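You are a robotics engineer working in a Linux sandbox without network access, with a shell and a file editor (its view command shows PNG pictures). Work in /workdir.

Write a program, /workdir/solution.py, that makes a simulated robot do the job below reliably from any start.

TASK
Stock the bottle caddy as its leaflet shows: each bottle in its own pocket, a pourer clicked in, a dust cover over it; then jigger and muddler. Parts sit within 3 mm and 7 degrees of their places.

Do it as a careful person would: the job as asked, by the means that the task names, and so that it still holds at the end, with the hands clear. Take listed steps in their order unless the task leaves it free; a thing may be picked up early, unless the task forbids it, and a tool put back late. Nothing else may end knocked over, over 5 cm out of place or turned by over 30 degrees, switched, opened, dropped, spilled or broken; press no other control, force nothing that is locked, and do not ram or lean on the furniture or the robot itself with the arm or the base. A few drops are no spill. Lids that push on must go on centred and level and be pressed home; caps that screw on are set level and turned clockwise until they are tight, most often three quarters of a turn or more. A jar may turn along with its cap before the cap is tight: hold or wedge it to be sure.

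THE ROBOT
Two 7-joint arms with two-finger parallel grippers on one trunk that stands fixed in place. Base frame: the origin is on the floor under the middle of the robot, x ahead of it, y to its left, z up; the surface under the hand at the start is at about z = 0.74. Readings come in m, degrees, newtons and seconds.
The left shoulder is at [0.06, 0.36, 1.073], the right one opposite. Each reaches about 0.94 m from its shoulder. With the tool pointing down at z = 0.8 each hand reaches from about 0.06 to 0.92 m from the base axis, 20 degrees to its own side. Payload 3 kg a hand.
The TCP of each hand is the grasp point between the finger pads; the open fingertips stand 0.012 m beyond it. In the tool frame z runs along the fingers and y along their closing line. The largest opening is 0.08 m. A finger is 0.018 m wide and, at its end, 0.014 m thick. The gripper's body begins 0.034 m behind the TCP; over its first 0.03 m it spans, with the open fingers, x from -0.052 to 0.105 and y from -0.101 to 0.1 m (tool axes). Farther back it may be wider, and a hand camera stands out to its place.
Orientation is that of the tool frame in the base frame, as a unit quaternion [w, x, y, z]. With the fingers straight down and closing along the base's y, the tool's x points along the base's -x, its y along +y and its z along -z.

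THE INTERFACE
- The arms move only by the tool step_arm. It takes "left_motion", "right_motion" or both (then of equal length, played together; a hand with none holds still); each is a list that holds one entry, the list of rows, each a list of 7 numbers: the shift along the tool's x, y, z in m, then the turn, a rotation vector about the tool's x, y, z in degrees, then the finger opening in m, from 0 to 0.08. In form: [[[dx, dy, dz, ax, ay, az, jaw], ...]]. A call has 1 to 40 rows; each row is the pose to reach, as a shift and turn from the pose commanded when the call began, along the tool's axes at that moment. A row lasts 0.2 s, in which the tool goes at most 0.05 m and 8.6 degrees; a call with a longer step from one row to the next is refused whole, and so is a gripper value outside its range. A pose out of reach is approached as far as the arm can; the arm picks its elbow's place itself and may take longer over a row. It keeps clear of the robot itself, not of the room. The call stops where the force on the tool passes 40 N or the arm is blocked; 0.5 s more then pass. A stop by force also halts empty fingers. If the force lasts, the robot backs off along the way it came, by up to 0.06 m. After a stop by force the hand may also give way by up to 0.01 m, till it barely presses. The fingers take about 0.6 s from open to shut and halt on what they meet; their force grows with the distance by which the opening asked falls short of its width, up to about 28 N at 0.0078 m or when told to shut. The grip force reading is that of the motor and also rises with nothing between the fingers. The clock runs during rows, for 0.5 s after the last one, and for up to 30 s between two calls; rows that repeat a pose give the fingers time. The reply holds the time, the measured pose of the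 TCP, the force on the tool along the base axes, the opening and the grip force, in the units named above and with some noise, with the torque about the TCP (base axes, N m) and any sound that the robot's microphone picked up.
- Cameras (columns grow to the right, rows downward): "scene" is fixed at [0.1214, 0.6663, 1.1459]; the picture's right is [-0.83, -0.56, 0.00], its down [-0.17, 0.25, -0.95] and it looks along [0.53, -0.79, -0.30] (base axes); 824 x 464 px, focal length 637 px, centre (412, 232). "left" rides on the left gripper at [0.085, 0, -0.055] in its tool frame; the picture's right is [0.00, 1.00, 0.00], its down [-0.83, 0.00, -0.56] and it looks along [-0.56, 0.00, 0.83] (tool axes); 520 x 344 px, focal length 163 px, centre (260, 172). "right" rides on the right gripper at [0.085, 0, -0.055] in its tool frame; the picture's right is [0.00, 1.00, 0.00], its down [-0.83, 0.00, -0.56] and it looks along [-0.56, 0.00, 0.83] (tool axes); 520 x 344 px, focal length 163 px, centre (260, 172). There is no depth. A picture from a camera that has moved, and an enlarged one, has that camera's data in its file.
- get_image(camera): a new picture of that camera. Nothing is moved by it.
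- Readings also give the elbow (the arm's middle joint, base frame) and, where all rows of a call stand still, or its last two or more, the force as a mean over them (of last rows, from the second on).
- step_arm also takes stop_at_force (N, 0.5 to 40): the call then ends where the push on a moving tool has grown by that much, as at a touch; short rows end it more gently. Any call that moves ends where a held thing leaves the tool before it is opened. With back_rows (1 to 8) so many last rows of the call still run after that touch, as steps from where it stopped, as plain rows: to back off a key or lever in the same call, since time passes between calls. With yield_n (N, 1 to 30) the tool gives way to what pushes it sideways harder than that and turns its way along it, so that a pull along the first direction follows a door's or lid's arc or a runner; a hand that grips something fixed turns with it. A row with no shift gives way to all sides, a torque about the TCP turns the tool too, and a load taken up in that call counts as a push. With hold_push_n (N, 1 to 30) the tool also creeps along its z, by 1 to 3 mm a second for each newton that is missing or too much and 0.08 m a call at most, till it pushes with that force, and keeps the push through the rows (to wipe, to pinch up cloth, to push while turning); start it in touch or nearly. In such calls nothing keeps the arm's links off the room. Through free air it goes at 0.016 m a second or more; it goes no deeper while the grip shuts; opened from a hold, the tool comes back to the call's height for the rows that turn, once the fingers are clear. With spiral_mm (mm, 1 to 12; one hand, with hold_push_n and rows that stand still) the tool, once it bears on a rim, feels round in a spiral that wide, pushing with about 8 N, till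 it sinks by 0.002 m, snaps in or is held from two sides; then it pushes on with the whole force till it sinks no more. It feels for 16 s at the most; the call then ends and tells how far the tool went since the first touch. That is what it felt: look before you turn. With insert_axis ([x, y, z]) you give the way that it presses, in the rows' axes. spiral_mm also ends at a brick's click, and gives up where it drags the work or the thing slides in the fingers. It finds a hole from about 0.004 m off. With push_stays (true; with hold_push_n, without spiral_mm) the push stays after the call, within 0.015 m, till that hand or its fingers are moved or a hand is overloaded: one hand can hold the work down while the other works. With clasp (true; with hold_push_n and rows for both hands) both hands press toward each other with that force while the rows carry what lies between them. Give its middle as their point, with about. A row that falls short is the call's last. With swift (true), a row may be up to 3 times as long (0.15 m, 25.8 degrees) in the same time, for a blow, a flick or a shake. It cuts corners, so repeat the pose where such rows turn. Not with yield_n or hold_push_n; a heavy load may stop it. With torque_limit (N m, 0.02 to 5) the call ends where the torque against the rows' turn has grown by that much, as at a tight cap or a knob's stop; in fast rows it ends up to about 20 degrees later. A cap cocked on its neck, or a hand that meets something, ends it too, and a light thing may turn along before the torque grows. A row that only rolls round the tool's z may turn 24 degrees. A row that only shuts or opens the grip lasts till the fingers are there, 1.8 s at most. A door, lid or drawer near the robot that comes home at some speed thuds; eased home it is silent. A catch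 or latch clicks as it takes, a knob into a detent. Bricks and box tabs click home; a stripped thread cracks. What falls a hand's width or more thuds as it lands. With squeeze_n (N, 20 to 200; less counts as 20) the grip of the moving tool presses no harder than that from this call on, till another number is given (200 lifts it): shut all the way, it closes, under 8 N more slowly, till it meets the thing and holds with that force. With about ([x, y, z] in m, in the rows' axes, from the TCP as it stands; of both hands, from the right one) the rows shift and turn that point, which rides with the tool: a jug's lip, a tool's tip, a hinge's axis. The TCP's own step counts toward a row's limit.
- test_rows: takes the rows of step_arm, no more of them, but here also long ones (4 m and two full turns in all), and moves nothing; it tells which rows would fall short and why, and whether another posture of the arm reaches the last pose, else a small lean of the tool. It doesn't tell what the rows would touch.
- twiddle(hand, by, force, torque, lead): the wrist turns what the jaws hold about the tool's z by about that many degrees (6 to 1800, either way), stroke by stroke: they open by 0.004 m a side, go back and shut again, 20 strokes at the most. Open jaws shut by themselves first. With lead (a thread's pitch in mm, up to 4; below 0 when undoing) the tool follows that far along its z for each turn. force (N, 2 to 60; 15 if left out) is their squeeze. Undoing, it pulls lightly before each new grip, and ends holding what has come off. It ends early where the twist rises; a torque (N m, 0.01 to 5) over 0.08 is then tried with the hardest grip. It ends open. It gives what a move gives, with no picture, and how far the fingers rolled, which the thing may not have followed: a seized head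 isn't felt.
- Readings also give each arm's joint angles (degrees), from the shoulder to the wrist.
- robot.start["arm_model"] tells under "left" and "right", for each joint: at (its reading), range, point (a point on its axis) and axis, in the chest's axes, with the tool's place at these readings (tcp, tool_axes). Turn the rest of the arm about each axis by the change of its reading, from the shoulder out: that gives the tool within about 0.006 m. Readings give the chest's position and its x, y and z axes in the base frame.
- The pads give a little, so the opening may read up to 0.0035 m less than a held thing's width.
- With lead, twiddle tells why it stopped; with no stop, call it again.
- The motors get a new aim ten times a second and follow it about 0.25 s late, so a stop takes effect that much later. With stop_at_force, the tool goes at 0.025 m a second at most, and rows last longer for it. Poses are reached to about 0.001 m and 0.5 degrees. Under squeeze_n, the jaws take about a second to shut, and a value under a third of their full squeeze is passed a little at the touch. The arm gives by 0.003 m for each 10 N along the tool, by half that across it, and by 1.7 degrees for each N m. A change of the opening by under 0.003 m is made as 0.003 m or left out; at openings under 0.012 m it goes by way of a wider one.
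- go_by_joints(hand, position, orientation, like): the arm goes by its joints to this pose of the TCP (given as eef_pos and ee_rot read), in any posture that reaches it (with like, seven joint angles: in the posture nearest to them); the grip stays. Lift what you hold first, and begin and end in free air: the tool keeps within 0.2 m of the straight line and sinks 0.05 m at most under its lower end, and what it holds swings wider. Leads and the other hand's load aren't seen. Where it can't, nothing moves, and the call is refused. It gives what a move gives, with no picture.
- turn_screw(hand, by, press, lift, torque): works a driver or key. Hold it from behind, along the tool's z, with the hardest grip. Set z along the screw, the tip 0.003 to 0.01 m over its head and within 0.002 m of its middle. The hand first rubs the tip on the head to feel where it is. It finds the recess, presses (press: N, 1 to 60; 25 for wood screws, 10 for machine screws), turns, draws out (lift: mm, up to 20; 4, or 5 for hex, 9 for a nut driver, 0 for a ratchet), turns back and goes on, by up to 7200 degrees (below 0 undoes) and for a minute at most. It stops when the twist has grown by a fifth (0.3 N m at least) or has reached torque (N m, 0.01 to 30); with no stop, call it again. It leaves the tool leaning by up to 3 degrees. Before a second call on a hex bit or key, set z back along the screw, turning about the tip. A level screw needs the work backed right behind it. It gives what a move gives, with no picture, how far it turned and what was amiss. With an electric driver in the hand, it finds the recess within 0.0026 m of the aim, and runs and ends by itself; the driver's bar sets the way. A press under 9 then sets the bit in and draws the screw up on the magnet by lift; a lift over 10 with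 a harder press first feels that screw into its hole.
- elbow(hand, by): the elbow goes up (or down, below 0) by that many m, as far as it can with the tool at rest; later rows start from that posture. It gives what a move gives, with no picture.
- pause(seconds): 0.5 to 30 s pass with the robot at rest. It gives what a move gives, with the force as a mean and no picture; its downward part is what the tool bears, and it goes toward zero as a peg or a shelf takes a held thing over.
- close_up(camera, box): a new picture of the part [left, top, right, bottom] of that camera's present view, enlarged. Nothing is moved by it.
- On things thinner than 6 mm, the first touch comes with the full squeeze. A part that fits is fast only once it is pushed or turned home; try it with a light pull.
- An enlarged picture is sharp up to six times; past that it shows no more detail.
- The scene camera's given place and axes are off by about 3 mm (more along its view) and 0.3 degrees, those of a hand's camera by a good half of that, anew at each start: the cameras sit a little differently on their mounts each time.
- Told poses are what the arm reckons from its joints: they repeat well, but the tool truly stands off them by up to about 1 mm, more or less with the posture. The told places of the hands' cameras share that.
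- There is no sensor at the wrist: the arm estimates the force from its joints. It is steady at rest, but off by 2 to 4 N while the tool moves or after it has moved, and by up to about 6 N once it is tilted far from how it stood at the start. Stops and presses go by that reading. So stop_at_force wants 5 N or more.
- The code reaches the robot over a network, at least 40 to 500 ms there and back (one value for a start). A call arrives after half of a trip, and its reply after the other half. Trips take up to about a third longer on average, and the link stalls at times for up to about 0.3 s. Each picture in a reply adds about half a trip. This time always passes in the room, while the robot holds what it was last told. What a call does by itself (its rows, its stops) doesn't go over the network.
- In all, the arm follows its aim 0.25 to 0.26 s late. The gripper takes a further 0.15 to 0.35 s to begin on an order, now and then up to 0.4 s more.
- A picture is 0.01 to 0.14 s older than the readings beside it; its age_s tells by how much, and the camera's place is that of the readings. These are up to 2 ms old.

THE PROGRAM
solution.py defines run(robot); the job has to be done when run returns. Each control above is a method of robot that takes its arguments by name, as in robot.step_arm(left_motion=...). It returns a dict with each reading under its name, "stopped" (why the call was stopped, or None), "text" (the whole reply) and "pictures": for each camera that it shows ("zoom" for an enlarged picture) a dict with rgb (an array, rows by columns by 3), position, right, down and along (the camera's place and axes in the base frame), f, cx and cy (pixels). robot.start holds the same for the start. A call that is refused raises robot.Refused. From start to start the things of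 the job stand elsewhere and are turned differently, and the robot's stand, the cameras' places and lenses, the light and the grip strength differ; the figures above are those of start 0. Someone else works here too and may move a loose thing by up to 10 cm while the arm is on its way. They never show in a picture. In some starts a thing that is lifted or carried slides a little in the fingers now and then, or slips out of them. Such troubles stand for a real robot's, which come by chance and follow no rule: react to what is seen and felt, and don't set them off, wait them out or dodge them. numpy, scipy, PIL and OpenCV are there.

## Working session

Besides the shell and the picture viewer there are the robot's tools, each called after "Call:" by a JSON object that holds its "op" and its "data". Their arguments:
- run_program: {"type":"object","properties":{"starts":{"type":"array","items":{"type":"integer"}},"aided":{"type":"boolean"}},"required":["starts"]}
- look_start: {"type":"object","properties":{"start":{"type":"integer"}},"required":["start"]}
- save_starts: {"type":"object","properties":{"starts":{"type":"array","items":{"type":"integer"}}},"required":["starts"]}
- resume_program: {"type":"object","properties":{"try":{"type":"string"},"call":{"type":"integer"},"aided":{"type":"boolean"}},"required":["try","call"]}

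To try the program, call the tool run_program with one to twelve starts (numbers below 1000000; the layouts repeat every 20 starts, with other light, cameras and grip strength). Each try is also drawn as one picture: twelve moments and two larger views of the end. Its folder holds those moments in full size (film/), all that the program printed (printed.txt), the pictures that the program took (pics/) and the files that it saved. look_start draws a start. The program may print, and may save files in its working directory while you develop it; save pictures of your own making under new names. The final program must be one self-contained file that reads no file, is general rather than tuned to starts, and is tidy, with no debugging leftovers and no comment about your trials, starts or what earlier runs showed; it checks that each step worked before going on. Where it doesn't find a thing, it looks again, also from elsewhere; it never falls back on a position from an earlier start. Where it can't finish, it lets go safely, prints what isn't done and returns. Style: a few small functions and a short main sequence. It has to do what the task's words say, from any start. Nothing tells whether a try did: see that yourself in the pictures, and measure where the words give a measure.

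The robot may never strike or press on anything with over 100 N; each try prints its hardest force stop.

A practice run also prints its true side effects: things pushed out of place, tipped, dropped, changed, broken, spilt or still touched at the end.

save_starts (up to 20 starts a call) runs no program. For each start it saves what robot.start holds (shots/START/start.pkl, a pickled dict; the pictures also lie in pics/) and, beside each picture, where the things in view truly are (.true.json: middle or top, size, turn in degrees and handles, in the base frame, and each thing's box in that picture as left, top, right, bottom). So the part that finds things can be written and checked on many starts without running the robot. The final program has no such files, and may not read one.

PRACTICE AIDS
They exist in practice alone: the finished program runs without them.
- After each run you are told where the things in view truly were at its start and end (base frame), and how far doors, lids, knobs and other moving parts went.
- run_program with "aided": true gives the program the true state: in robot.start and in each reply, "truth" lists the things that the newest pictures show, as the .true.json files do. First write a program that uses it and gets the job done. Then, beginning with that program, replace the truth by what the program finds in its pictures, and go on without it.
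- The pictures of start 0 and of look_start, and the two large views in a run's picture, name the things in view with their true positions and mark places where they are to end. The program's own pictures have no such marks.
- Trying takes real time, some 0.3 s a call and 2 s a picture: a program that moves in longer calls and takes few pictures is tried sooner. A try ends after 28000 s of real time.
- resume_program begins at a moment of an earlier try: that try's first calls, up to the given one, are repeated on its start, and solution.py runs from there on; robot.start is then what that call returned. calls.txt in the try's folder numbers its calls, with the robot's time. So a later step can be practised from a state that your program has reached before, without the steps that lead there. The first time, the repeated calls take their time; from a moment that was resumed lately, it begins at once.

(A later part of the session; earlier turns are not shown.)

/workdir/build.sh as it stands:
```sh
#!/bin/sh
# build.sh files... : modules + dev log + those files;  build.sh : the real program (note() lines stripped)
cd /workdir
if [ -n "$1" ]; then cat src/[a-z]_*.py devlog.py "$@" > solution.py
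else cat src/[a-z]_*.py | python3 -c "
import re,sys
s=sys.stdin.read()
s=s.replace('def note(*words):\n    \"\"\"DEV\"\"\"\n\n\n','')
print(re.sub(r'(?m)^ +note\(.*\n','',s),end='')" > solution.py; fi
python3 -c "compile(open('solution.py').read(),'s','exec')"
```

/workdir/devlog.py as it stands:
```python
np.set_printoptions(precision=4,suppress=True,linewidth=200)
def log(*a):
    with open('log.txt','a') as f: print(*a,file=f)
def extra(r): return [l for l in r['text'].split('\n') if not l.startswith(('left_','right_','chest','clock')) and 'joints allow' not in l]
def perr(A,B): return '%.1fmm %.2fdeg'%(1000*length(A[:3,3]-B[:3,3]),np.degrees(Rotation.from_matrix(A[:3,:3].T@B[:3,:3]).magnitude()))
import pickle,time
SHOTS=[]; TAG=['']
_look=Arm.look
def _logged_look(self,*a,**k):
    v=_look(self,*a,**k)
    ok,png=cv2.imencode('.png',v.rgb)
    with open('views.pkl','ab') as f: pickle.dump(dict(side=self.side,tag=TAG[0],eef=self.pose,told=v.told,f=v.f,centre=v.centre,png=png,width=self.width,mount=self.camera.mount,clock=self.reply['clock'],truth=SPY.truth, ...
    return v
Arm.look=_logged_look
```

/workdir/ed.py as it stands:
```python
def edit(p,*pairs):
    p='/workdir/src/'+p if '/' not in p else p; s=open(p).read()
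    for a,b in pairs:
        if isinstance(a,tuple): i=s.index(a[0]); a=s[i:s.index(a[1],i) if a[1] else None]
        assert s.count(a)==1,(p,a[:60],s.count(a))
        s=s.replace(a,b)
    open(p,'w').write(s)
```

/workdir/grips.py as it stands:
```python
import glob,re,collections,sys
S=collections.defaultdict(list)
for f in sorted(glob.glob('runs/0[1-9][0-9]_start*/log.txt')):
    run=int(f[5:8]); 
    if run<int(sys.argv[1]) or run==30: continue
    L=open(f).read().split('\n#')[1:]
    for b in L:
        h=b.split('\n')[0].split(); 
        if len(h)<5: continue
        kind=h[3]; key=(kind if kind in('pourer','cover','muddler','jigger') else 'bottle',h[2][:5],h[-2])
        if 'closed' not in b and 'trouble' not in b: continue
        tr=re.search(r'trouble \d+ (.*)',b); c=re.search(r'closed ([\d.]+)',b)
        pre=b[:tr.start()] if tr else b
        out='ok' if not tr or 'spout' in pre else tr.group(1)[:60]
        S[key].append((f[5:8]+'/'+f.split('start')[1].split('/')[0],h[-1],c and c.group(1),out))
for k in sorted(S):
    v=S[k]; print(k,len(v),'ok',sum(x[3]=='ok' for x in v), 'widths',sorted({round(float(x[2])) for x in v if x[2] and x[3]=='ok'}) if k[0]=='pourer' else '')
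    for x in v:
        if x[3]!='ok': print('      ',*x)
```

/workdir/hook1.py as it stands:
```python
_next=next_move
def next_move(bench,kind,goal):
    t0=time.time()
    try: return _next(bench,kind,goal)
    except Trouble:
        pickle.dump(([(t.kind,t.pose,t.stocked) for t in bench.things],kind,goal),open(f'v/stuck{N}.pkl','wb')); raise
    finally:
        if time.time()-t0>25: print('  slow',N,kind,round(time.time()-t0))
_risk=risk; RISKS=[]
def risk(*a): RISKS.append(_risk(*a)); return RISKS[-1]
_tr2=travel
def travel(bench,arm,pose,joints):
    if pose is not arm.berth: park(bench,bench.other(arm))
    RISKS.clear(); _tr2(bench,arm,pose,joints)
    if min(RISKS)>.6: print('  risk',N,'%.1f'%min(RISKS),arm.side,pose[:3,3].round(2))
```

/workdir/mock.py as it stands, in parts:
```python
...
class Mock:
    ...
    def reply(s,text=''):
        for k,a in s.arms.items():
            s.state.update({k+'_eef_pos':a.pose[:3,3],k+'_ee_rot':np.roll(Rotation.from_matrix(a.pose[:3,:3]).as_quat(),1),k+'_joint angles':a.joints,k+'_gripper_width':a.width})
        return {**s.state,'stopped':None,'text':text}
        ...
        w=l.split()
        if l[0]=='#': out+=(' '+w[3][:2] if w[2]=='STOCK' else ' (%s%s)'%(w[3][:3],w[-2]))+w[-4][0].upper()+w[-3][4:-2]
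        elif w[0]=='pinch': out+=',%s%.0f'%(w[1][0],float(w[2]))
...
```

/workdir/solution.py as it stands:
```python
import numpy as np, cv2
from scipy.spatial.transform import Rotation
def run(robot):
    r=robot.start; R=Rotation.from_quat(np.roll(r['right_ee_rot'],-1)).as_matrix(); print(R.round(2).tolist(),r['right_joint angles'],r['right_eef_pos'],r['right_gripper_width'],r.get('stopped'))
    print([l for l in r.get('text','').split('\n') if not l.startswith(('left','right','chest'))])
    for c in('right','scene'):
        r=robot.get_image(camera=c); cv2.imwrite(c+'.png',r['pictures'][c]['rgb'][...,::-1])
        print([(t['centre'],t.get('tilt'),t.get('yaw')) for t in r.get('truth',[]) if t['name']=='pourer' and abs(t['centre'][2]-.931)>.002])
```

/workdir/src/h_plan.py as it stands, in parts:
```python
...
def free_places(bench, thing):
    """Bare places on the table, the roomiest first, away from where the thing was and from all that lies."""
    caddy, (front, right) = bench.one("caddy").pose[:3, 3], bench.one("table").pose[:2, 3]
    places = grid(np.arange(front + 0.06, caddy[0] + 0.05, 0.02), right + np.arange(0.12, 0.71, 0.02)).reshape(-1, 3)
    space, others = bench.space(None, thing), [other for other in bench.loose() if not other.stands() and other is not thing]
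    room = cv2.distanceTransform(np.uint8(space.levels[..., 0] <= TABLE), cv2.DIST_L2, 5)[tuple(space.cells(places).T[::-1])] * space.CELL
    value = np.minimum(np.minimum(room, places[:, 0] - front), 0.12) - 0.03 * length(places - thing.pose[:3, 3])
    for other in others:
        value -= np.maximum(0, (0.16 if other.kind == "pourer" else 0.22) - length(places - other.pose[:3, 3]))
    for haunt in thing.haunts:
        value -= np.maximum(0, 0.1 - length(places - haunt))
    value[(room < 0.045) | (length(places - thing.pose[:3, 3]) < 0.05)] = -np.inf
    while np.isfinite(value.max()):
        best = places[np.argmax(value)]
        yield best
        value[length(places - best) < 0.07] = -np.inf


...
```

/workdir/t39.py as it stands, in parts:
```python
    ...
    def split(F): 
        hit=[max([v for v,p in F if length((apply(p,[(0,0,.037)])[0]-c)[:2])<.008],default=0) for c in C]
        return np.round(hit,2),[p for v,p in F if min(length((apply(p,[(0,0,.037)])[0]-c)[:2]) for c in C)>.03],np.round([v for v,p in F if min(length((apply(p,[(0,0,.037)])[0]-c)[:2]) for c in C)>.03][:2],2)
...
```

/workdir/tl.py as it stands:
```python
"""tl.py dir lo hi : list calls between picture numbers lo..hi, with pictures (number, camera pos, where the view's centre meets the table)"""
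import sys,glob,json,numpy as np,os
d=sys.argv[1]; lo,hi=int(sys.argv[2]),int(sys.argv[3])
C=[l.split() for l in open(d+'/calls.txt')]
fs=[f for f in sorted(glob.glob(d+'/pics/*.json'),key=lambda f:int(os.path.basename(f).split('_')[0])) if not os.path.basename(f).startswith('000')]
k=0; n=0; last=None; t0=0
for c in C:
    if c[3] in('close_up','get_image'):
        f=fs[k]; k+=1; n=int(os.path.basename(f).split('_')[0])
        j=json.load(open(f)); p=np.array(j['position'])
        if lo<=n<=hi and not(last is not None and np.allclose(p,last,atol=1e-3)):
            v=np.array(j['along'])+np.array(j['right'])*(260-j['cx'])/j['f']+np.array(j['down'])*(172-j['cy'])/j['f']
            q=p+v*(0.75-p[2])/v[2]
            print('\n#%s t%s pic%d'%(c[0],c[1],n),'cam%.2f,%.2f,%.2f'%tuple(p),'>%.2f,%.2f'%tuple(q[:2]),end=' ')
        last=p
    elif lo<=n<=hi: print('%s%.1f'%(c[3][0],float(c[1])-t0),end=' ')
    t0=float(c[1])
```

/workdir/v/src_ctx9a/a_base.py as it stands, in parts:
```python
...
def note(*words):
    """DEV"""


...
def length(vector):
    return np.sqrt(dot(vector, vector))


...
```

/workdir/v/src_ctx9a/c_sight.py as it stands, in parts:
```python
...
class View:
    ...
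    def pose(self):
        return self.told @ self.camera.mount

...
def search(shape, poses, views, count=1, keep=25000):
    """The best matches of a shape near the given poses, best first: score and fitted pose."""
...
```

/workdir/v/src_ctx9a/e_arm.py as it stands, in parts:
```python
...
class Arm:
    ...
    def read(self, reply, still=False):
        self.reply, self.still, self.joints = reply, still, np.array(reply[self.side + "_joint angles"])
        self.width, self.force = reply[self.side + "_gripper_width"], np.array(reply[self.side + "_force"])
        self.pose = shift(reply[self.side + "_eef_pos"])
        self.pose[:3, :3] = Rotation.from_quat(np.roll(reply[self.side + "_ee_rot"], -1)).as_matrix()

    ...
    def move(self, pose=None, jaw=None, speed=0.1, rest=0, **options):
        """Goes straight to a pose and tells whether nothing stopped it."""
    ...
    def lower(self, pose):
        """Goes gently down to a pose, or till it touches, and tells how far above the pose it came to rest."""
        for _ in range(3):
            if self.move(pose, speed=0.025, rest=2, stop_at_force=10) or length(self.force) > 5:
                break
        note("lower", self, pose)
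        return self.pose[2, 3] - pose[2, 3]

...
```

```bash
cd /workdir && grep -h "stopped in row" runs/028_start171/log.txt | cut -c1-220 | sort | uniq -c | sort -rn | head -5; cat > /tmp/e3.py <<'EOF'
from ed import edit
edit('h_plan.py',
('right + np.arange(0.12, 0.71, 0.02)','right + np.arange(0.12, 0.75, 0.02)'),
('''    value = np.minimum(np.minimum(room, places[:, 0] - front), 0.12) - 0.03 * length(places - thing.pose[:3, 3])
''','''    value = np.minimum(room, 0.1) + 0.6 * np.minimum(places[:, 0] - front, 0.16) - 0.03 * length(places - thing.pose[:3, 3])
'''),
('''the roomiest first, away from where the thing was and from all that lies."""''','''the roomiest first, away from its edge, from where the thing was and from all that lies."""'''))
edit('e_arm.py',
('''            if self.move(pose, speed=0.025, rest=2, stop_at_force=10) or length(self.force) > 5:
                break
        note("lower", self, pose)
''','''            if self.move(pose, speed=0.025, rest=2, stop_at_force=10) or length(self.force) > 5:
                break
        note("lower", self, pose)
'''))
EOF
PYTHONPATH=. python3 /tmp/e3.py
```

```text
      1 trouble 631 Trouble('the left arm was stopped on its way: stopped in row 15 (left hand): the held thing left the tool; the commanded pose is now the measured one')
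      1 trouble 306 Trouble('the left arm was stopped on its way: stopped in row 10 (left hand): the held thing left the tool; the commanded pose is now the measured one')
      1 trouble 1223 Trouble('the left arm was stopped on its way: stopped in row 11 (left hand): the held thing left the tool; the commanded pose is now the measured one')
      1   ! 835 step_arm stopped in row 5 (left hand): the held thing left the tool; the commanded pose is now the measured one
      1   ! 631 step_arm stopped in row 15 (left hand): the held thing left the tool; the commanded pose is now the measured one heard: thud
```

```bash
cd /workdir && cat > /tmp/e4.py <<'EOF'
from ed import edit
edit('e_arm.py',
('''            if self.move(pose, speed=0.025, rest=2, stop_at_force=10) or length(self.force) > 5:
                break
''','''            there = self.move(pose, speed=0.025, rest=2, stop_at_force=10)
            if there or length(self.force) > 5 or "left the tool" in self.reply["stopped"]:
                break
'''))
EOF
PYTHONPATH=. python3 /tmp/e4.py; export OMP_NUM_THREADS=1 OPENBLAS_NUM_THREADS=1; sed -i "s/else ' (%s%s)'%(w\[3\]\[:3\],w\[-2\]))/else ' (%s%s%s)'%(w[3][:3],w[-2],w[2][5:]))/" mock.py; (HOOK=hook1.py python3 mock.py "[1,14,15,3,5]" > o1.txt 2>&1 &) ; HOOK=hook1.py python3 mock.py "[16,17,18,7,8]" > o2.txt 2>&1; sleep 30; grep -v risk o1.txt o2.txt -h | sed 's/SHORT[^]]*\][^]]*\]//g' | cut -c1-330
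```

```text
1  baR0 cuR0 caR0 ruL1 poR5,r30,r45 poR7,r45,r30,r30 (mudw22>0.79,0.10)R3 (pouw25++>0.70,0.11)R14 poR2,r0,r15 (pouw19>0.64,0.11)R16 poR3,r0,r0 coR2 coR1 coR1 coR1 jiR0 muR0 END calls 671 clock 0.0 real 81 MB 229
14  (pouw19>0.33,-0.47)R10  cuR0  caL0 ruR0 baR0 poR2,r0,r0 poR3,l0,r0 (pouw29>0.53,0.02)R15 poR3,r0,r0 (mudw22>0.53,0.06)R3 (pouw39+>0.31,-0.56)R15 poR2,r0,r0 coL1 coL1 coL2 coR3 jiL0 muR0 END calls 662 clock 0.0 real 45 MB 246
15  caR0 cuR0 baR0 ruL0 poR7,r0,r0 (pouw29>0.57,0.11)R12 poR2,l0,r0 (pouw39++>0.56,0.13)R17 poR2,l0,r0 (mudw22>0.54,0.13)R3 (pouw39+>0.46,0.17)R15 poR3,r0,r0 coR1 coL1 coR2 coR2 jiR0 muL0 END calls 681 clock 0.0 real 63 MB 279
3  ruR0 cuR0 caR0 baR0 poR5,r0,r0 (pouw39>0.62,0.12)R12 poL2,r0,r0 (pouw39>0.67,0.12)R13 poR3,r0,r0 (pouw9>0.68,0.15)R17 poR2,r0 coR1 coR1 coR1 coR2 jiR0 muR0 END calls 621 clock 0.0 real 52 MB 311
5  cuR0 ruR0 caR0 baL0 poR6,l0,r0 (covw32>0.58,0.21)L3 poR2,r0,r0 (pouw25++>0.55,0.12)R18 poL5,r0,r0 (covw32>0.58,0.09)R5 (pouw39>0.42,0.17)R12 poR3,r0,r0 coR1 coR1 coR2 coR3 jiR0 muR0 END calls 680 clock 0.0 real 48 MB 311
16  caR0 ruL0 baR0 cuL1 (pouw19>0.68,0.15)L9 poR2,r0,r0 (pouw39>0.62,0.12)R11 poL2,r15,r0 (pouw29>0.67,0.12)R11 poL3,r0,r0 (pouw39>0.62,0.18)R12 poR3,r0,r0 coR1 coR1 coR1 coR1 jiR0 muR0 END calls 683 clock 0.0 real 72 MB 220
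17  caR0 ruL0 cuR0 baR0 poL3,r0,r0 (pouw25>0.60,0.15)R9 poL2,r0,r0 (pouw19>0.60,0.15)R10 poR2,r0,r0 (pouw39>0.52,0.15)R12 poL2,r0,r0 coL1 coR1 coR4 coR1 jiL0 muR0 END calls 669 clock 0.0 real 57 MB 263
  slow 18 pourer 38
18  caR0 baR0 cuR0 ruL0 poL4,r0,r15 (mudw22>0.78,0.19)R6 poR6,r0,r0 (covw32>0.68,0.21)R5 (pouw39>0.73,0.06)R16 poL3,r0,r0 (pouw25>0.56,-0.23)R9 poR3,r0,r0 coR1 coR1 coR1 coR3 jiR0 muL0 END calls 665 clock 0.0 real 102 MB 263
7  baR0 caR0 ruL0 (curw25>0.78,0.19)L4 cuR1 poR3,r30,l15,l15 (pouw19++>0.72,0.17)R20 poL3,r15,r0 (mudw22>0.76,0.17)R4 (pouw39++>0.66,0.17)R19 poL3,r0,r0 (pouw39>0.66,0.17)R11 poR3,r0 coL1 coR1 coR1 coR1 jiR0 muL0 END calls 709 clock 0.0 real 89 MB 277
8  baR0 caR0 cuR0 (rumw25>0.83,0.14)L9 ruL1 poR2,r30,r45,r45 (pouw39>0.70,0.07)R14 poL3,r15 ,r45,r30 (pouw29++>0.73,0.14)R19 poR3,r15,r30 (mudw22>0.81,0.10)R4 (pouw29>0.71,0.12)R16 poR4,r0,r15 coR2 coR2 coR1 coR4 jiR0 muR1 END calls 747 clock 0.0 real 96 MB 309
```

```bash
cd /workdir && ./build.sh devrun.py
```

```text
(no output)
```

Call:
{"op": "run_program", "data": {"starts": [234,171,222,229,239,243], "aided": true}}

```text
start 234: the program ran to its end; ended at 1511 s after 869 calls; force stops 0; side effects: none; picture: runs/034_start234/film.png
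truly, at the start (base frame, m): bottle caddy middle [0.492, -0.26, 0.765], turned -90.0 degrees; white rum bottle middle [0.504, 0.056, 0.82], turned -60.0 degrees; dust cover middle [0.325, -0.209, 0.77], turned 120.0 degrees; cacao liqueur bottle middle [0.365, -0.052, 0.82], turned -16.0 degrees; dust cover middle [0.363, -0.144, 0.77], turned -22.0 degrees; banana liqueur bottle middle [0.67, 0.02, 0.82], turned 101.0 degrees; dust cover middle [0.36, -0.366, 0.77], turned -50.0 degrees; blue curacao bottle middle [0.342, 0.096, 0.82], turned -162.0 degrees; dust cover middle [0.37, -0.269, 0.77], turned -95.0 degrees; brass jigger middle [0.45, -0.034, 0.777], turned 146.0 degrees; beech muddler middle [0.597, -0.554, 0.817], turned -88.0 degrees; pourer middle [0.552, -0.449, 0.753], turned -102.0 degrees; pourer middle [0.394, -0.62, 0.752], turned -112.0 degrees; pourer middle [0.657, -0.581, 0.752], turned 124.0 degrees; pourer middle [0.571, -0.645, 0.752], turned 38.0 degrees; cream charger middle [0.48, 0.18, 0.782], turned -90.0 degrees
truly, at the end (base frame, m): bottle caddy middle [0.492, -0.26, 0.765], turned -90.0 degrees; white rum bottle middle [0.531, -0.149, 0.836], turned -1.0 degrees; dust cover middle [0.531, -0.224, 0.946], turned 76.0 degrees; cacao liqueur bottle middle [0.531, -0.223, 0.836], turned -17.0 degrees; dust cover middle [0.531, -0.149, 0.946], turned -22.0 degrees; banana liqueur bottle middle [0.531, -0.297, 0.836], turned 142.0 degrees; dust cover middle [0.53, -0.372, 0.946], turned -50.0 degrees; blue curacao bottle middle [0.531, -0.371, 0.836], turned 5.0 degrees; dust cover middle [0.531, -0.298, 0.946], turned 25.0 degrees; brass jigger middle [0.447, -0.187, 0.793], turned 146.0 degrees; beech muddler middle [0.447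, -0.335, 0.824], turned -87.0 degrees; pourer middle [0.531, -0.149, 0.931], turned -89.0 degrees; pourer middle [0.531, -0.223, 0.931], turned -90.0 degrees; pourer middle [0.531, -0.297, 0.931], turned -89.0 degrees; red nozzle middle [0.34, 0.41, 0.751], turned -90.0 degrees; neck seal middle [0.34, 0.625, 0.745], turned -90.0 degrees

start 171: the program ran to its end; ended at 1615 s after 943 calls; force stops 0; side effects: none; picture: runs/034_start171/film.png
truly, at the start (base frame, m): bottle caddy middle [0.527, -0.103, 0.765], turned -85.0 degrees; white rum bottle middle [0.404, 0.216, 0.82], turned -67.0 degrees; dust cover middle [0.412, 0.132, 0.77], turned 172.0 degrees; cacao liqueur bottle middle [0.496, 0.182, 0.82], turned -63.0 degrees; dust cover middle [0.645, -0.368, 0.77], turned 38.0 degrees; banana liqueur bottle middle [0.587, 0.135, 0.82], turned -179.0 degrees; dust cover middle [0.352, -0.134, 0.77], turned 37.0 degrees; blue curacao bottle middle [0.495, 0.104, 0.82], turned -74.0 degrees; dust cover middle [0.528, -0.465, 0.77], turned 53.0 degrees; brass jigger middle [0.388, 0.024, 0.777], turned 147.0 degrees; beech muddler middle [0.578, -0.362, 0.817], turned -86.0 degrees; pourer middle [0.323, -0.037, 0.752], turned 121.0 degrees; pourer middle [0.326, -0.313, 0.752], turned 77.0 degrees; pourer middle [0.396, -0.397, 0.752], turned 31.0 degrees; pourer middle [0.343, -0.438, 0.752], turned 101.0 degrees; pourer drying block middle [0.518, -0.366, 0.76], turned -86.0 degrees
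truly, at the end (base frame, m): bottle caddy middle [0.527, -0.103, 0.765], turned -85.0 degrees; white rum bottle middle [0.556, 0.011, 0.836], turned -63.0 degrees; dust cover middle [0.563, -0.063, 0.946], turned -83.0 degrees; cacao liqueur bottle middle [0.562, -0.063, 0.836], turned 2.0 degrees; dust cover middle [0.574, -0.211, 0.946], turned 37.0 degrees; banana liqueur bottle middle [0.568, -0.137, 0.836], turned -130.0 degrees; dust cover middle [0.556, 0.011, 0.946], turned 143.0 degrees; blue curacao bottle middle [0.574, -0.211, 0.836], turned -70.0 degrees; dust cover middle [0.568, -0.137, 0.946], turned 83.0 degrees; brass jigger middle [0.476, -0.032, 0.793], turned 23.0 degrees; beech muddler middle [0.487, -0.18, 0.824], turned -81.0 degrees; pourer middle [0.556, 0.011, 0.931], turned -85.0 degrees; pourer middle [0.568, -0.137, 0.931], turned -87.0 degrees; pourer middle [0.562, -0.063, 0.931], turned -85.0 degrees; pourer middle [0.574, -0.211, 0.931], turned -85.0 degrees; charger sleeve middle [0.4, 0.42, 0.77], turned -90.0 degrees

start 222: the program ran to its end; ended at 1964 s after 947 calls; force stops 0; side effects: none; picture: runs/034_start222/film.png
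truly, at the start (base frame, m): bottle caddy middle [0.648, -0.097, 0.765], turned -87.0 degrees; white rum bottle middle [0.624, 0.192, 0.82], turned 2.0 degrees; dust cover middle [0.514, -0.084, 0.77], turned -98.0 degrees; cacao liqueur bottle middle [0.505, 0.01, 0.82], turned -61.0 degrees; dust cover middle [0.459, -0.181, 0.77], turned -27.0 degrees; banana liqueur bottle middle [0.47, 0.085, 0.82], turned 82.0 degrees; dust cover middle [0.82, -0.348, 0.77], turned 116.0 degrees; blue curacao bottle middle [0.698, 0.125, 0.82], turned 106.0 degrees; dust cover middle [0.503, -0.258, 0.77], turned -74.0 degrees; brass jigger middle [0.495, 0.212, 0.777], turned -135.0 degrees; beech muddler middle [0.695, -0.365, 0.817], turned -90.0 degrees; pourer middle [0.421, -0.436, 0.752], turned -12.0 degrees; pourer middle [0.429, -0.381, 0.752], turned -64.0 degrees; pourer middle [0.541, -0.328, 0.753], turned -154.0 degrees; pourer middle [0.637, -0.467, 0.752], turned 98.0 degrees; pourer drying block middle [0.635, -0.365, 0.76], turned -90.0 degrees
truly, at the end (base frame, m): bottle caddy middle [0.648, -0.097, 0.765], turned -87.0 degrees; white rum bottle middle [0.68, 0.016, 0.836], turned -115.0 degrees; dust cover middle [0.685, -0.058, 0.946], turned 37.0 degrees; cacao liqueur bottle middle [0.685, -0.058, 0.836], turned 1.0 degrees; dust cover middle [0.68, 0.016, 0.946], turned 19.0 degrees; banana liqueur bottle middle [0.688, -0.132, 0.836], turned 85.0 degrees; dust cover middle [0.692, -0.206, 0.946], turned 71.0 degrees; blue curacao bottle middle [0.692, -0.206, 0.836], turned 127.0 degrees; dust cover middle [0.689, -0.132, 0.946], turned -60.0 degrees; brass jigger middle [0.599, -0.026, 0.793], turned -177.0 degrees; beech muddler middle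 [0.607, -0.174, 0.824], turned -86.0 degrees; pourer middle [0.692, -0.206, 0.931], turned -89.0 degrees; pourer middle [0.68, 0.016, 0.931], turned -87.0 degrees; pourer middle [0.688, -0.132, 0.931], turned -86.0 degrees; pourer middle [0.685, -0.058, 0.931], turned -87.0 degrees; charger sleeve middle [0.5, 0.42, 0.77], turned -90.0 degrees

start 229: the program ran to its end; ended at 1400 s after 784 calls; force stops 0; side effects: none; picture: runs/034_start229/film.png
truly, at the start (base frame, m): bottle caddy middle [0.641, -0.209, 0.765], turned -88.0 degrees; white rum bottle middle [0.529, 0.119, 0.82], turned -129.0 degrees; dust cover middle [0.506, -0.522, 0.77], turned -114.0 degrees; cacao liqueur bottle middle [0.631, 0.142, 0.82], turned 89.0 degrees; dust cover middle [0.516, -0.258, 0.77], turned -7.0 degrees; banana liqueur bottle middle [0.712, 0.148, 0.82], turned 85.0 degrees; dust cover middle [0.565, -0.569, 0.77], turned -162.0 degrees; blue curacao bottle middle [0.634, 0.04, 0.82], turned 10.0 degrees; dust cover middle [0.516, -0.194, 0.77], turned 161.0 degrees; brass jigger middle [0.436, -0.283, 0.777], turned -60.0 degrees; beech muddler middle [0.695, -0.465, 0.817], turned -90.0 degrees; pourer middle [0.48, -0.383, 0.752], turned 54.0 degrees; pourer middle [0.531, -0.396, 0.752], turned 95.0 degrees; pourer middle [0.42, -0.411, 0.752], turned 65.0 degrees; pourer middle [0.715, -0.572, 0.752], turned 121.0 degrees; pourer drying block middle [0.635, -0.465, 0.76], turned -90.0 degrees
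truly, at the end (base frame, m): bottle caddy middle [0.641, -0.209, 0.765], turned -88.0 degrees; white rum bottle middle [0.676, -0.097, 0.836], turned -128.0 degrees; dust cover middle [0.676, -0.097, 0.946], turned -68.0 degrees; cacao liqueur bottle middle [0.679, -0.171, 0.836], turned 106.0 degrees; dust cover middle [0.683, -0.319, 0.946], turned 144.0 degrees; banana liqueur bottle middle [0.68, -0.245, 0.836], turned -63.0 degrees; dust cover middle [0.679, -0.172, 0.946], turned 78.0 degrees; blue curacao bottle middle [0.683, -0.319, 0.836], turned 13.0 degrees; dust cover middle [0.679, -0.245, 0.946], turned -169.0 degrees; brass jigger middle [0.595, -0.136, 0.793], turned 91.0 degrees; beech muddler middle [0.597, -0.284, 0.824], turned -89.0 degrees; pourer middle [0.679, -0.171, 0.931], turned -89.0 degrees; pourer middle [0.676, -0.097, 0.931], turned -88.0 degrees; pourer middle [0.68, -0.245, 0.931], turned -88.0 degrees; pourer middle [0.683, -0.319, 0.931], turned -88.0 degrees; red nozzle middle [0.49, 0.46, 0.751], turned -90.0 degrees

start 239: the program ran to its end; ended at 1837 s after 958 calls; force stops 0; side effects: none; picture: runs/034_start239/film.png
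truly, at the start (base frame, m): bottle caddy middle [0.539, -0.077, 0.765], turned -89.0 degrees; white rum bottle middle [0.563, 0.236, 0.82], turned 29.0 degrees; dust cover middle [0.396, -0.199, 0.77], turned 47.0 degrees; cacao liqueur bottle middle [0.379, 0.137, 0.82], turned -7.0 degrees; dust cover middle [0.446, 0.129, 0.77], turned 16.0 degrees; banana liqueur bottle middle [0.582, 0.15, 0.82], turned -1.0 degrees; dust cover middle [0.718, -0.396, 0.77], turned 58.0 degrees; blue curacao bottle middle [0.408, -0.031, 0.82], turned -156.0 degrees; dust cover middle [0.331, -0.198, 0.77], turned 131.0 degrees; brass jigger middle [0.371, -0.135, 0.777], turned 89.0 degrees; beech muddler middle [0.565, -0.337, 0.817], turned -102.0 degrees; pourer middle [0.32, -0.328, 0.752], turned -62.0 degrees; pourer middle [0.575, -0.254, 0.752], turned 78.0 degrees; pourer middle [0.528, -0.443, 0.753], turned 78.0 degrees; pourer middle [0.412, -0.495, 0.752], turned -107.0 degrees; pourer drying block middle [0.507, -0.324, 0.76], turned -102.0 degrees
truly, at the end (base frame, m): bottle caddy middle [0.539, -0.077, 0.765], turned -89.0 degrees; white rum bottle middle [0.577, 0.034, 0.836], turned -151.0 degrees; dust cover middle [0.578, -0.115, 0.946], turned 46.0 degrees; cacao liqueur bottle middle [0.577, -0.04, 0.836], turned -7.0 degrees; dust cover middle [0.576, 0.034, 0.946], turned 149.0 degrees; banana liqueur bottle middle [0.578, -0.115, 0.836], turned 30.0 degrees; dust cover middle [0.577, -0.04, 0.946], turned 28.0 degrees; blue curacao bottle middle [0.578, -0.188, 0.836], turned -157.0 degrees; dust cover middle [0.578, -0.188, 0.946], turned 132.0 degrees; brass jigger middle [0.494, -0.004, 0.793], turned -106.0 degrees; beech muddler middle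 [0.494, -0.152, 0.824], turned -101.0 degrees; pourer middle [0.578, -0.188, 0.931], turned -89.0 degrees; pourer middle [0.577, -0.04, 0.931], turned -89.0 degrees; charger sleeve middle [0.4, 0.42, 0.77], turned -90.0 degrees; white nozzle middle [0.39, 0.495, 0.751], turned -90.0 degrees; red nozzle middle [0.39, 0.56, 0.751], turned -90.0 degrees

start 243: the program ran to its end; ended at 1445 s after 829 calls; force stops 0; side effects: none; picture: runs/034_start243/film.png
truly, at the start (base frame, m): bottle caddy middle [0.655, -0.107, 0.765], turned -91.0 degrees; white rum bottle middle [0.434, 0.075, 0.82], turned -137.0 degrees; dust cover middle [0.434, -0.339, 0.77], turned 152.0 degrees; cacao liqueur bottle middle [0.554, 0.101, 0.82], turned -93.0 degrees; dust cover middle [0.476, -0.202, 0.77], turned -38.0 degrees; banana liqueur bottle middle [0.667, 0.17, 0.82], turned -61.0 degrees; dust cover middle [0.42, -0.206, 0.77], turned -102.0 degrees; blue curacao bottle middle [0.513, -0.077, 0.82], turned 135.0 degrees; dust cover middle [0.758, -0.419, 0.77], turned 80.0 degrees; brass jigger middle [0.517, 0.196, 0.777], turned 156.0 degrees; beech muddler middle [0.63, -0.376, 0.817], turned -81.0 degrees; pourer middle [0.629, -0.436, 0.762], turned 113.0 degrees; pourer middle [0.423, -0.266, 0.752], turned 36.0 degrees; pourer middle [0.531, -0.484, 0.752], turned -177.0 degrees; pourer middle [0.531, -0.231, 0.752], turned 108.0 degrees; pourer drying block middle [0.571, -0.386, 0.76], turned -81.0 degrees
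truly, at the end (base frame, m): bottle caddy middle [0.655, -0.107, 0.765], turned -91.0 degrees; white rum bottle middle [0.696, 0.003, 0.836], turned -138.0 degrees; dust cover middle [0.692, -0.219, 0.946], turned 123.0 degrees; cacao liqueur bottle middle [0.694, -0.071, 0.836], turned -35.0 degrees; dust cover middle [0.694, -0.071, 0.946], turned 8.0 degrees; banana liqueur bottle middle [0.693, -0.145, 0.836], turned -137.0 degrees; dust cover middle [0.693, -0.145, 0.946], turned 93.0 degrees; blue curacao bottle middle [0.692, -0.219, 0.836], turned 134.0 degrees; dust cover middle [0.695, 0.003, 0.946], turned -175.0 degrees; brass jigger middle [0.612, -0.032, 0.793], turned 155.0 degrees; beech muddler middle [0.609, -0.179, 0.824], turned -82.0 degrees; pourer middle [0.692, -0.219, 0.931], turned -91.0 degrees; pourer middle [0.694, -0.071, 0.931], turned -91.0 degrees; pourer middle [0.696, 0.003, 0.931], turned -92.0 degrees; charger sleeve middle [0.5, 0.42, 0.77], turned -90.0 degrees; white nozzle middle [0.49, 0.495, 0.751], turned -90.0 degrees
```

```bash
cd /workdir && python3 sum.py > o1.txt; wc o1.txt; cut -c1-330 o1.txt | head -120
```

```text
 100 1195 7319 o1.txt
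234: ?po19/19/ (pouw19)R15 cuR0 caL0 ruR0 baR0 poR45
     MOVED 247 pourer [ 0.352 -0.5 0.752] by 2 tilt 90,r0,r0* poR45
     MOVED 318 pourer [ 0.395 -0.621 0.753] by 2 tilt 90,r0,r0* (pouw29)R15
     MOVED 389 beech muddler [ 0.594 -0.554 0.818] by 3 tilt 0
     MOVED 389 pourer [ 0.656 -0.584 0.753] by 3 tilt 91
     MOVED 389 pourer drying block [ 0.533 -0.555 0.76 ] by 4 tilt 0
     spot 0.20 e[0.2 -2.1 0.7] tilt90.0/90 yaw83/173 poR30
     ! 417 step_arm stopped in row 14 (right hand): the held thing left the tool; the commanded pose is now the measured one heard: thud
     MOVED 417 pourer [0.528 0.127 0.804] by 83 tilt 29
     trouble 417 Trouble('the right arm was stopped on its way: stopped in row 14 (right hand): the held thing left the tool; the commanded pose is now the measured one')
     MOVED 418 pourer [0.509 0.152 0.754] by 59 tilt 83 ?po0x/- (pouw19++)L30
     MOVED 482 pourer [0.508 0.155 0.754] by 3 tilt 83 poR15,r0,r0* (mudw22)R0
     MOVED 588 beech muddler [0.531 0.063 0.808] by 620 tilt 0 (pouw29++)R15
     MOVED 606 pourer [ 0.573 -0.644 0.753] by 2 tilt 88
     MOVED 617 pourer [0.407 0.054 0.753] by 2 tilt 90
     MOVED 618 pourer [0.39 0.033 0.753] by 27 tilt 90
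     spot 0.02 e[10.4 18.7 -2.6] tilt106.0/90 yaw-40/52 ?po14/22/ poR30
     MOVED 653 pourer [0.391 0.034 0.752] by 2 tilt 90,r0,r0* coL0 coL0 coL15 coR30
     recaddy 0.30 e[0.3 -2.5 0.0] tilt0.0/0 jiL15 muR0
     END calls 869 clock 1510.6 real 1434 MB 531
243: ?po12x/- ?po4x/- ?po3x/12x/- ?po6x/- ?po19/8x/ ruR0 cuR0 caR0 baR15 poR30,r0,r0* (pouw39)R15
     MOVED 347 pourer [0.647 0.147 0.753] by 6 tilt 90
     MOVED 348 pourer [0.67 0.126 0.753] by 31 tilt 90
     spot 0.02 e[-18.1 19.3 -0.6] tilt89.9/90 yaw51/137 poL15,r0,r0* (pouw39+)R45 poL45,r0,r0* (pouw9)R15
     spot 0.22 e[-0.7 1.0 3.0] tilt90.0/90 yaw-67/113
     lower 3.5 F [-1. -2. 5.] poR30
     spout 0.15 e[1.4 2.0 -3.1] tilt0.0/0 yaw-81/-124,r0,r0,r0* coR0 coR0 coR15 coR30 jiR0 muR0
     END calls 829 clock 1445.4 real 1410 MB 546
222: baR0 caR0 ruL0 cuR15 poR30
     load 0.20 e[-2.5 0.2 -0.7] tilt0.4/1 yaw-15/161 slid [-0.3 -0. -0.6] [-0. -0. -0.],r0,r0* (pouw25)R0
     MOVED 274 pourer [ 0.636 -0.468 0.753] by 2 tilt 90 poL30
     load 0.28 e[-1.5 -0.8 2.3] tilt0.1/1 yaw15/168 slid [-0.3 -0.2 0.3] [-0. 0. 0.],r0,r0* (pouw19)R15
     spot 0.31 e[-1.7 0.7 0.3] tilt90.0/86 yaw-39/-154
     MOVED 384 pourer [0.618 0.176 0.753] by 2 tilt 90
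     MOVED 385 pourer [0.618 0.213 0.753] by 37 tilt 90
     MOVED 387 pourer [0.618 0.211 0.753] by 2 tilt 90
     spot 0.02 e[-7.5 -30.5 -0.5] tilt90.0/90 yaw-176/-90 (pouw39)R15 poR30,r0,r0* (pouw39)R7
     MOVED 525 pourer [0.621 0.15 0.753] by 19 tilt 90
     MOVED 526 pourer [0.621 0.132 0.753] by 18 tilt 90
     spot 0.00 e[-5.9 36.3 -2.4] tilt106.0/90 yaw-164/89 (pouw25)L0
     ! 558 step_arm stopped in row 7 (left hand): the held thing left the tool; the commanded pose is now the measured one heard: thud
     MOVED 558 pourer [0.748 0.128 0.753] by 116 tilt 95
     trouble 558 Trouble('the left arm was stopped on its way: stopped in row 7 (left hand): the held thing left the tool; the commanded pose is now the measured one')
     MOVED 559 pourer [0.78 0.133 0.752] by 32 tilt 90 ?po1x/- ?po26/25/ (pouw39)L30
     MOVED 633 pourer [0.78 0.131 0.753] by 2 tilt 89 poL30
     ! 659 step_arm stopped in row 7 (left hand): the held thing left the tool; the commanded pose is now the measured one
     trouble 659 Lost('the pourer did not come along') poL15
     recaddy 0.19 e[-2.0 -0.3 0.0] tilt0.0/0,r0,r0* coL0 coR0 coR0 coR30
     recaddy 0.28 e[-2.0 0.2 -0.0] tilt0.0/0 jiR15 muR0
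     END calls 947 clock 1964.2 real 1869 MB 553
239: caR0 cuL0
     load 0.30 e[0.8 0.0 0.7] tilt0.1/0 slid [-0.2 -0.4 5.4] [ 0. 0. -0.] ruL0 baR0 (pouw39)R15
     MOVED 210 pourer [0.56 0.192 0.753] by 3 tilt 90 poL30
     ! 232 step_arm stopped in row 6 (left hand): the held thing left the tool; the commanded pose is now the measured one heard: thud
     MOVED 232 pourer [0.563 0.102 0.756] by 90 tilt 92
     trouble 232 Trouble('the left arm was stopped on its way: stopped in row 6 (left hand): the held thing left the tool; the commanded pose is now the measured one')
     MOVED 233 pourer [0.563 0.1 0.753] by 4 tilt 86 ?po0x/- (pouw39)R45
     MOVED 305 pourer [ 0.368 -0.016 0.752] by 6 tilt 90 poL15
     load 0.20 e[0.2 1.9 -2.2] tilt0.3/2 yaw-120/15 slid [ 1.1 -0.6 2.1] [-0. 0. -0.],r0,r0* (pouw39)L15
     spot 0.23 e[0.1 1.9 -0.2] tilt90.0/86 yaw-90/73
     MOVED 414 pourer [0.564 0.234 0.753] by 40 tilt 90
     MOVED 416 pourer [0.564 0.232 0.753] by 2 tilt 90
     spot 0.01 e[2.4 -37.8 -0.5] tilt90.0/90 yaw-8/-89 ?po22/22/ (pouw39)R30 poL30
     MOVED 478 pourer [0.56 0.189 0.753] by 2 tilt 90,r0,r0* (pouw32)R45
     MOVED 555 pourer [ 0.415 -0.501 0.755] by 7 tilt 80
     MOVED 563 pourer [0.547 0.228 0.753] by 17 tilt 90
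     MOVED 564 pourer [0.548 0.225 0.753] by 3 tilt 90
     spot 0.01 e[2.9 -33.3 -2.4] tilt106.0/90 yaw17/-59 (pouw39)R15 poL30,r0,r0* (pouw39++)R15 poR15
     spot 0.19 e[0.7 0.2 2.2] tilt90.0/90 yaw90/-180,r0,r0* coR0 coR0 coR15 coR60 jiL15 muR0
     END calls 958 clock 1837.3 real 1785 MB 554
229: ruR0 caR0 cuR0 baR15 (pouw25)R0
     MOVED 194 pourer [ 0.621 -0.538 0.753] by 100 tilt 90
     MOVED 195 pourer [ 0.621 -0.536 0.753] by 2 tilt 90
     spot 0.13 e[93.4 -35.1 -0.0] tilt90.0/90 yaw122/100
     MOVED 197 pourer [ 0.62 -0.531 0.752] by 5 tilt 90
     trouble 213 Lost('the pourer is gone') (pouw29)R15
     MOVED 276 pourer [ 0.533 -0.393 0.752] by 4 tilt 91 poR45
     MOVED 304 pourer [0.561 0.057 0.752] by 2 tilt 90,r0,r0* poR30,r0,r0* poR45,r0,r0* (pouw39++)R18
     MOVED 523 pourer [0.557 0.031 0.753] by 12 tilt 90
     MOVED 524 pourer [0.559 0.033 0.753] by 3 tilt 90
     spot 0.04 e[9.3 7.5 0.5] tilt82.0/90 yaw118/43 poR45,r0,r0* coR0 coR0 coR0 coR0 jiL15 muR0
     END calls 784 clock 1399.6 real 1362 MB 547
171: ruR0 cuR0
     load 0.34 e[-0.8 2.6 -0.4] tilt0.1/0 slid [ 0.1 0. -0.4] [0. 0. 0.]
     recaddy 0.24 e[-2.0 1.1 -0.0] tilt0.0/0 caR0 baR0 (pouw39)L30 poL45,r0,r0* (pouw25)R15 poL15
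     ! 327 step_arm stopped in row 12 (left hand): the held thing left the tool; the commanded pose is now the measured one heard: thud
     MOVED 327 pourer [0.508 0.154 0.784] by 50 tilt 13
     trouble 327 Trouble('the left arm was stopped on its way: stopped in row 12 (left hand): the held thing left the tool; the commanded pose is now the measured one')
     MOVED 328 pourer [0.435 0.126 0.752] by 84 tilt 90 ?po0x/- (pouw19)L15
     lower 6.2 F [2. 1. 1.] stop poR15
     load 0.29 e[-1.6 0.6 -1.5] tilt0.2/0 yaw0/-45 slid [-4.7 0.1 1.6] [ 0. -0. -0.],r0,r0* (pouw39)R30 poR30
     recaddy 0.25 e[-1.4 3.6 0.0] tilt0.0/0,r0,r0* (pouw39)R30
     MOVED 605 pourer [0.531 0.193 0.753] by 4 tilt 90
     MOVED 606 pourer [0.563 0.193 0.753] by 32 tilt 90
     spot 0.02 e[-34.5 -9.0 -0.6] tilt90.0/90 yaw73/-180 ?po21/21/ poR15
     ! 644 step_arm stopped in row 4 (right hand): the held thing left the tool; the commanded pose is now the measured one
     trouble 644 Lost('the pourer did not come along') ?co43/43/ poL45,r0,r0* coL0 coR0 coR0 coR15
     recaddy 0.24 e[-1.2 2.2 -0.0] tilt0.0/0
     spot 0.38 e[-2.0 1.0 -0.0] tilt0.1/0 jiR15 muR0
     END calls 943 clock 1614.7 real 1563 MB 536
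```

```bash
cd /workdir && python3 - <<'EOF'
import glob,re
for f in sorted(glob.glob('runs/034_start*/log.txt')):
    for b in open(f).read().split('\n#')[1:]:
        h=b.split('\n')[0].split()
        if h[3]!='pourer' or 'closed' not in b: continue
        pre=b[:b.index('closed')]; sp=re.findall(r'spot (.*)',pre)
        print(f[14:17],h[0],h[2][:5],h[-4][0],h[-2],h[-1],sp[-1].split(' yaw')[0],re.search(r'closed (\S+)',b).group(1),'SLIP '+re.search(r'row \d+',b).group(0) if 'left the tool' in b else '', (re.search(r'slid .*',b) or [''])[0][:26])
EOF
```

```text
171 185 SHIFT l w39 tilt30 0.20 e[0.1 1.5 0.3] tilt90.0/90 36.4/39  
171 212 STOCK l w25 tilt45 0.31 e[-0.9 0.4 1.0] tilt90.2/90 23.9/25  slid [-0.  -0.1 -0.3] [-0.
171 284 SHIFT r w25 tilt15 0.32 e[1.2 1.7 0.4] tilt90.0/90 23.9/25  
171 309 STOCK l w25 tilt15 0.32 e[-0.5 0.5 0.3] tilt90.0/90 23.9/25 SLIP row 12 
171 380 SHIFT l w19 tilt15 0.27 e[0.5 1.3 0.4] tilt90.0/90 16.1/19  
171 406 STOCK r w25 tilt15 0.32 e[-1.5 1.9 1.1] tilt90.0/90 23.9/25  slid [-4.7  0.1  1.6] [ 0.
171 486 SHIFT r w39 tilt30 0.23 e[-0.2 0.9 1.1] tilt90.1/90 36.1/39  
171 510 STOCK r w25 tilt30 0.30 e[-0.5 0.5 0.3] tilt90.0/90 23.9/25  slid [1.2 0.3 1.6] [0. 0. 
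171 584 SHIFT r w39 tilt30 0.24 e[-0.1 1.5 1.2] tilt90.0/90 36.1/39  
171 631 STOCK r w25 tilt15 0.23 e[-0.6 -0.2 1.6] tilt90.0/90 23.9/25 SLIP row 4 
171 700 STOCK l w25 tilt45 0.30 e[-0.6 -0.1 1.2] tilt90.0/90 23.9/25  slid [-0.1 -0.3 -0.4] [-0.
222 190 STOCK r w25 tilt30 0.23 e[-0.9 -0.1 1.4] tilt90.0/90 23.7/25  slid [-0.3 -0.  -0.6] [-0.
222 262 SHIFT r w25 tilt0 0.32 e[-1.3 0.6 0.7] tilt90.0/90 23.4/25  
222 288 STOCK l w25 tilt30 0.31 e[-0.4 -0.6 0.6] tilt89.9/90 23.7/25  slid [-0.3 -0.2  0.3] [-0.
222 363 SHIFT r w19 tilt15 0.31 e[-1.7 0.7 0.3] tilt90.0/86 16.0/19  
222 405 SHIFT r w39 tilt15 0.25 e[0.3 0.7 0.0] tilt90.0/90 35.8/39  
222 431 STOCK r w25 tilt30 0.30 e[-0.3 -0.0 0.4] tilt90.0/90 23.4/25  slid [ 0.3 -0.   0.6] [0. 
222 503 SHIFT r w39 tilt7 0.27 e[-0.0 0.4 1.2] tilt90.1/90 36.2/39  
222 545 SHIFT l w25 tilt0 0.34 e[-1.0 0.3 0.4] tilt90.0/90 23.4/25 SLIP row 7 
222 620 SHIFT l w39 tilt30 0.21 e[-1.1 0.2 0.5] tilt89.9/90 36.2/39  
222 645 STOCK l w25 tilt30 0.33 e[-0.4 0.1 0.1] tilt90.0/90 23.7/25 SLIP row 7 
222 707 STOCK l w25 tilt15 0.34 e[-1.3 -0.1 -0.1] tilt90.0/90 23.7/25  slid [-0.2  0.1 -0.3] [ 0.
229 262 SHIFT r w29 tilt15 0.21 e[-0.7 0.5 1.1] tilt90.0/90 25.1/29  
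229 291 STOCK r w25 tilt45 0.29 e[-0.7 0.6 0.2] tilt90.0/90 24.0/25  slid [-0.   0.1 -0.3] [ 0.
229 361 STOCK r w25 tilt30 0.26 e[-0.6 0.5 0.3] tilt90.0/90 24.0/25  slid [ 0.1 -0.2  0.2] [ 0.
229 431 STOCK r w25 tilt45 0.28 e[-0.4 0.3 0.6] tilt90.0/90 24.0/25  slid [ 0.2 -0.   0.1] [-0.
229 501 SHIFT r w39++ tilt18 0.17 e[-1.2 0.3 1.0] tilt90.0/90 36.5/39  
229 541 STOCK r w25 tilt45 0.30 e[-0.1 -0.5 -1.0] tilt90.0/90 24.0/25  slid [-0.4 -0.2 -0.9] [ 0.
234 89 SHIFT r w19 tilt15 0.32 e[0.0 -0.2 0.3] tilt90.0/90 16.0/19  
234 233 STOCK r w25 tilt45 0.28 e[-1.2 -0.4 -0.7] tilt90.0/90 23.7/25  slid [-0.2 -0.3 -0.6] [-0.
234 305 STOCK r w25 tilt45 0.25 e[0.3 -1.0 1.7] tilt90.0/90 23.7/25  slid [ 0.  -0.2 -0.3] [-0.
234 375 SHIFT r w29 tilt15 0.27 e[-1.0 -1.4 0.5] tilt90.0/90 24.6/29  
234 403 STOCK r w25 tilt30 0.26 e[0.6 -1.9 0.3] tilt90.0/90 23.7/25 SLIP row 14 
234 471 SHIFT l w19++ tilt30 0.15 e[0.7 -0.4 -0.5] tilt82.0/83 16.0/19  
234 494 STOCK r w25 tilt15 0.21 e[0.6 -1.3 1.3] tilt90.0/90 23.8/25  slid [ 1.6 -0.3  2. ] [0. 
234 593 SHIFT r w29++ tilt15 0.27 e[-0.9 0.8 0.2] tilt90.0/90 24.4/29  
234 641 STOCK r w25 tilt30 0.26 e[0.1 -0.4 -0.6] tilt90.0/90 23.7/25  slid [ 0.2 -0.4  0.3] [0. 
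239 189 SHIFT r w39 tilt15 0.18 e[0.1 1.2 -0.7] tilt90.0/90 36.4/39  
239 215 STOCK l w25 tilt30 0.20 e[1.2 -0.8 -0.1] tilt90.0/90 24.0/25 SLIP row 6 
239 285 SHIFT r w39 tilt45 0.21 e[0.6 -0.7 0.2] tilt90.1/90 36.6/39  
239 310 STOCK l w25 tilt15 0.25 e[1.0 1.6 1.0] tilt90.0/90 24.0/25  slid [ 1.1 -0.6  2.1] [-0.
239 388 SHIFT l w39 tilt15 0.23 e[0.1 1.9 -0.2] tilt90.0/86 36.6/39  
239 437 SHIFT r w39 tilt30 0.23 e[0.1 1.4 0.2] tilt90.0/90 36.6/39  
239 463 STOCK l w25 tilt30 0.26 e[-1.1 1.0 -0.1] tilt90.0/90 24.0/25  slid [-0.  -0.6 -0.2] [-0.
239 542 SHIFT r w32 tilt45 0.28 e[0.6 -0.3 0.7] tilt90.0/90 7.8/32  
239 583 SHIFT r w39 tilt15 0.23 e[1.7 1.8 0.0] tilt90.0/90 36.6/39  
239 611 STOCK l w25 tilt30 0.18 e[0.5 0.0 1.0] tilt90.0/90 24.0/25  slid [ 0.9 -0.7  1.1] [ 0.
239 687 SHIFT r w39++ tilt15 0.25 e[0.1 -0.2 0.9] tilt90.0/90 36.0/39  
239 714 STOCK r w25 tilt15 0.19 e[0.7 0.2 2.2] tilt90.0/90 24.0/25  slid [0.  0.3 0.1] [ 0.  0
243 252 STOCK r w25 tilt30 0.22 e[-0.5 0.6 0.2] tilt90.0/90 23.6/25  slid [-0.2 -0.3 -0.5] [-0.
243 324 SHIFT r w39 tilt15 0.20 e[0.5 0.3 0.4] tilt90.0/90 36.0/39  
243 368 STOCK l w25 tilt15 0.35 e[0.3 -0.4 0.4] tilt90.0/90 23.6/25  slid [-0.4  0.4 -0.4] [ 0.
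243 443 SHIFT r w39+ tilt45 0.22 e[-0.5 -0.0 1.1] tilt90.0/90 35.8/39  
243 470 STOCK l w25 tilt45 0.28 e[-1.2 0.9 0.0] tilt89.8/90 23.8/25  slid [-0.   0.3  0.1] [-0.
243 545 SHIFT r w9 tilt15 0.22 e[-0.7 1.0 3.0] tilt90.0/90 7.2/9  
243 576 STOCK r w25 tilt30 0.27 e[-0.1 1.0 1.4] tilt89.8/90 23.7/25  slid [ 0.1 -0.2  0. ] [-0.
```

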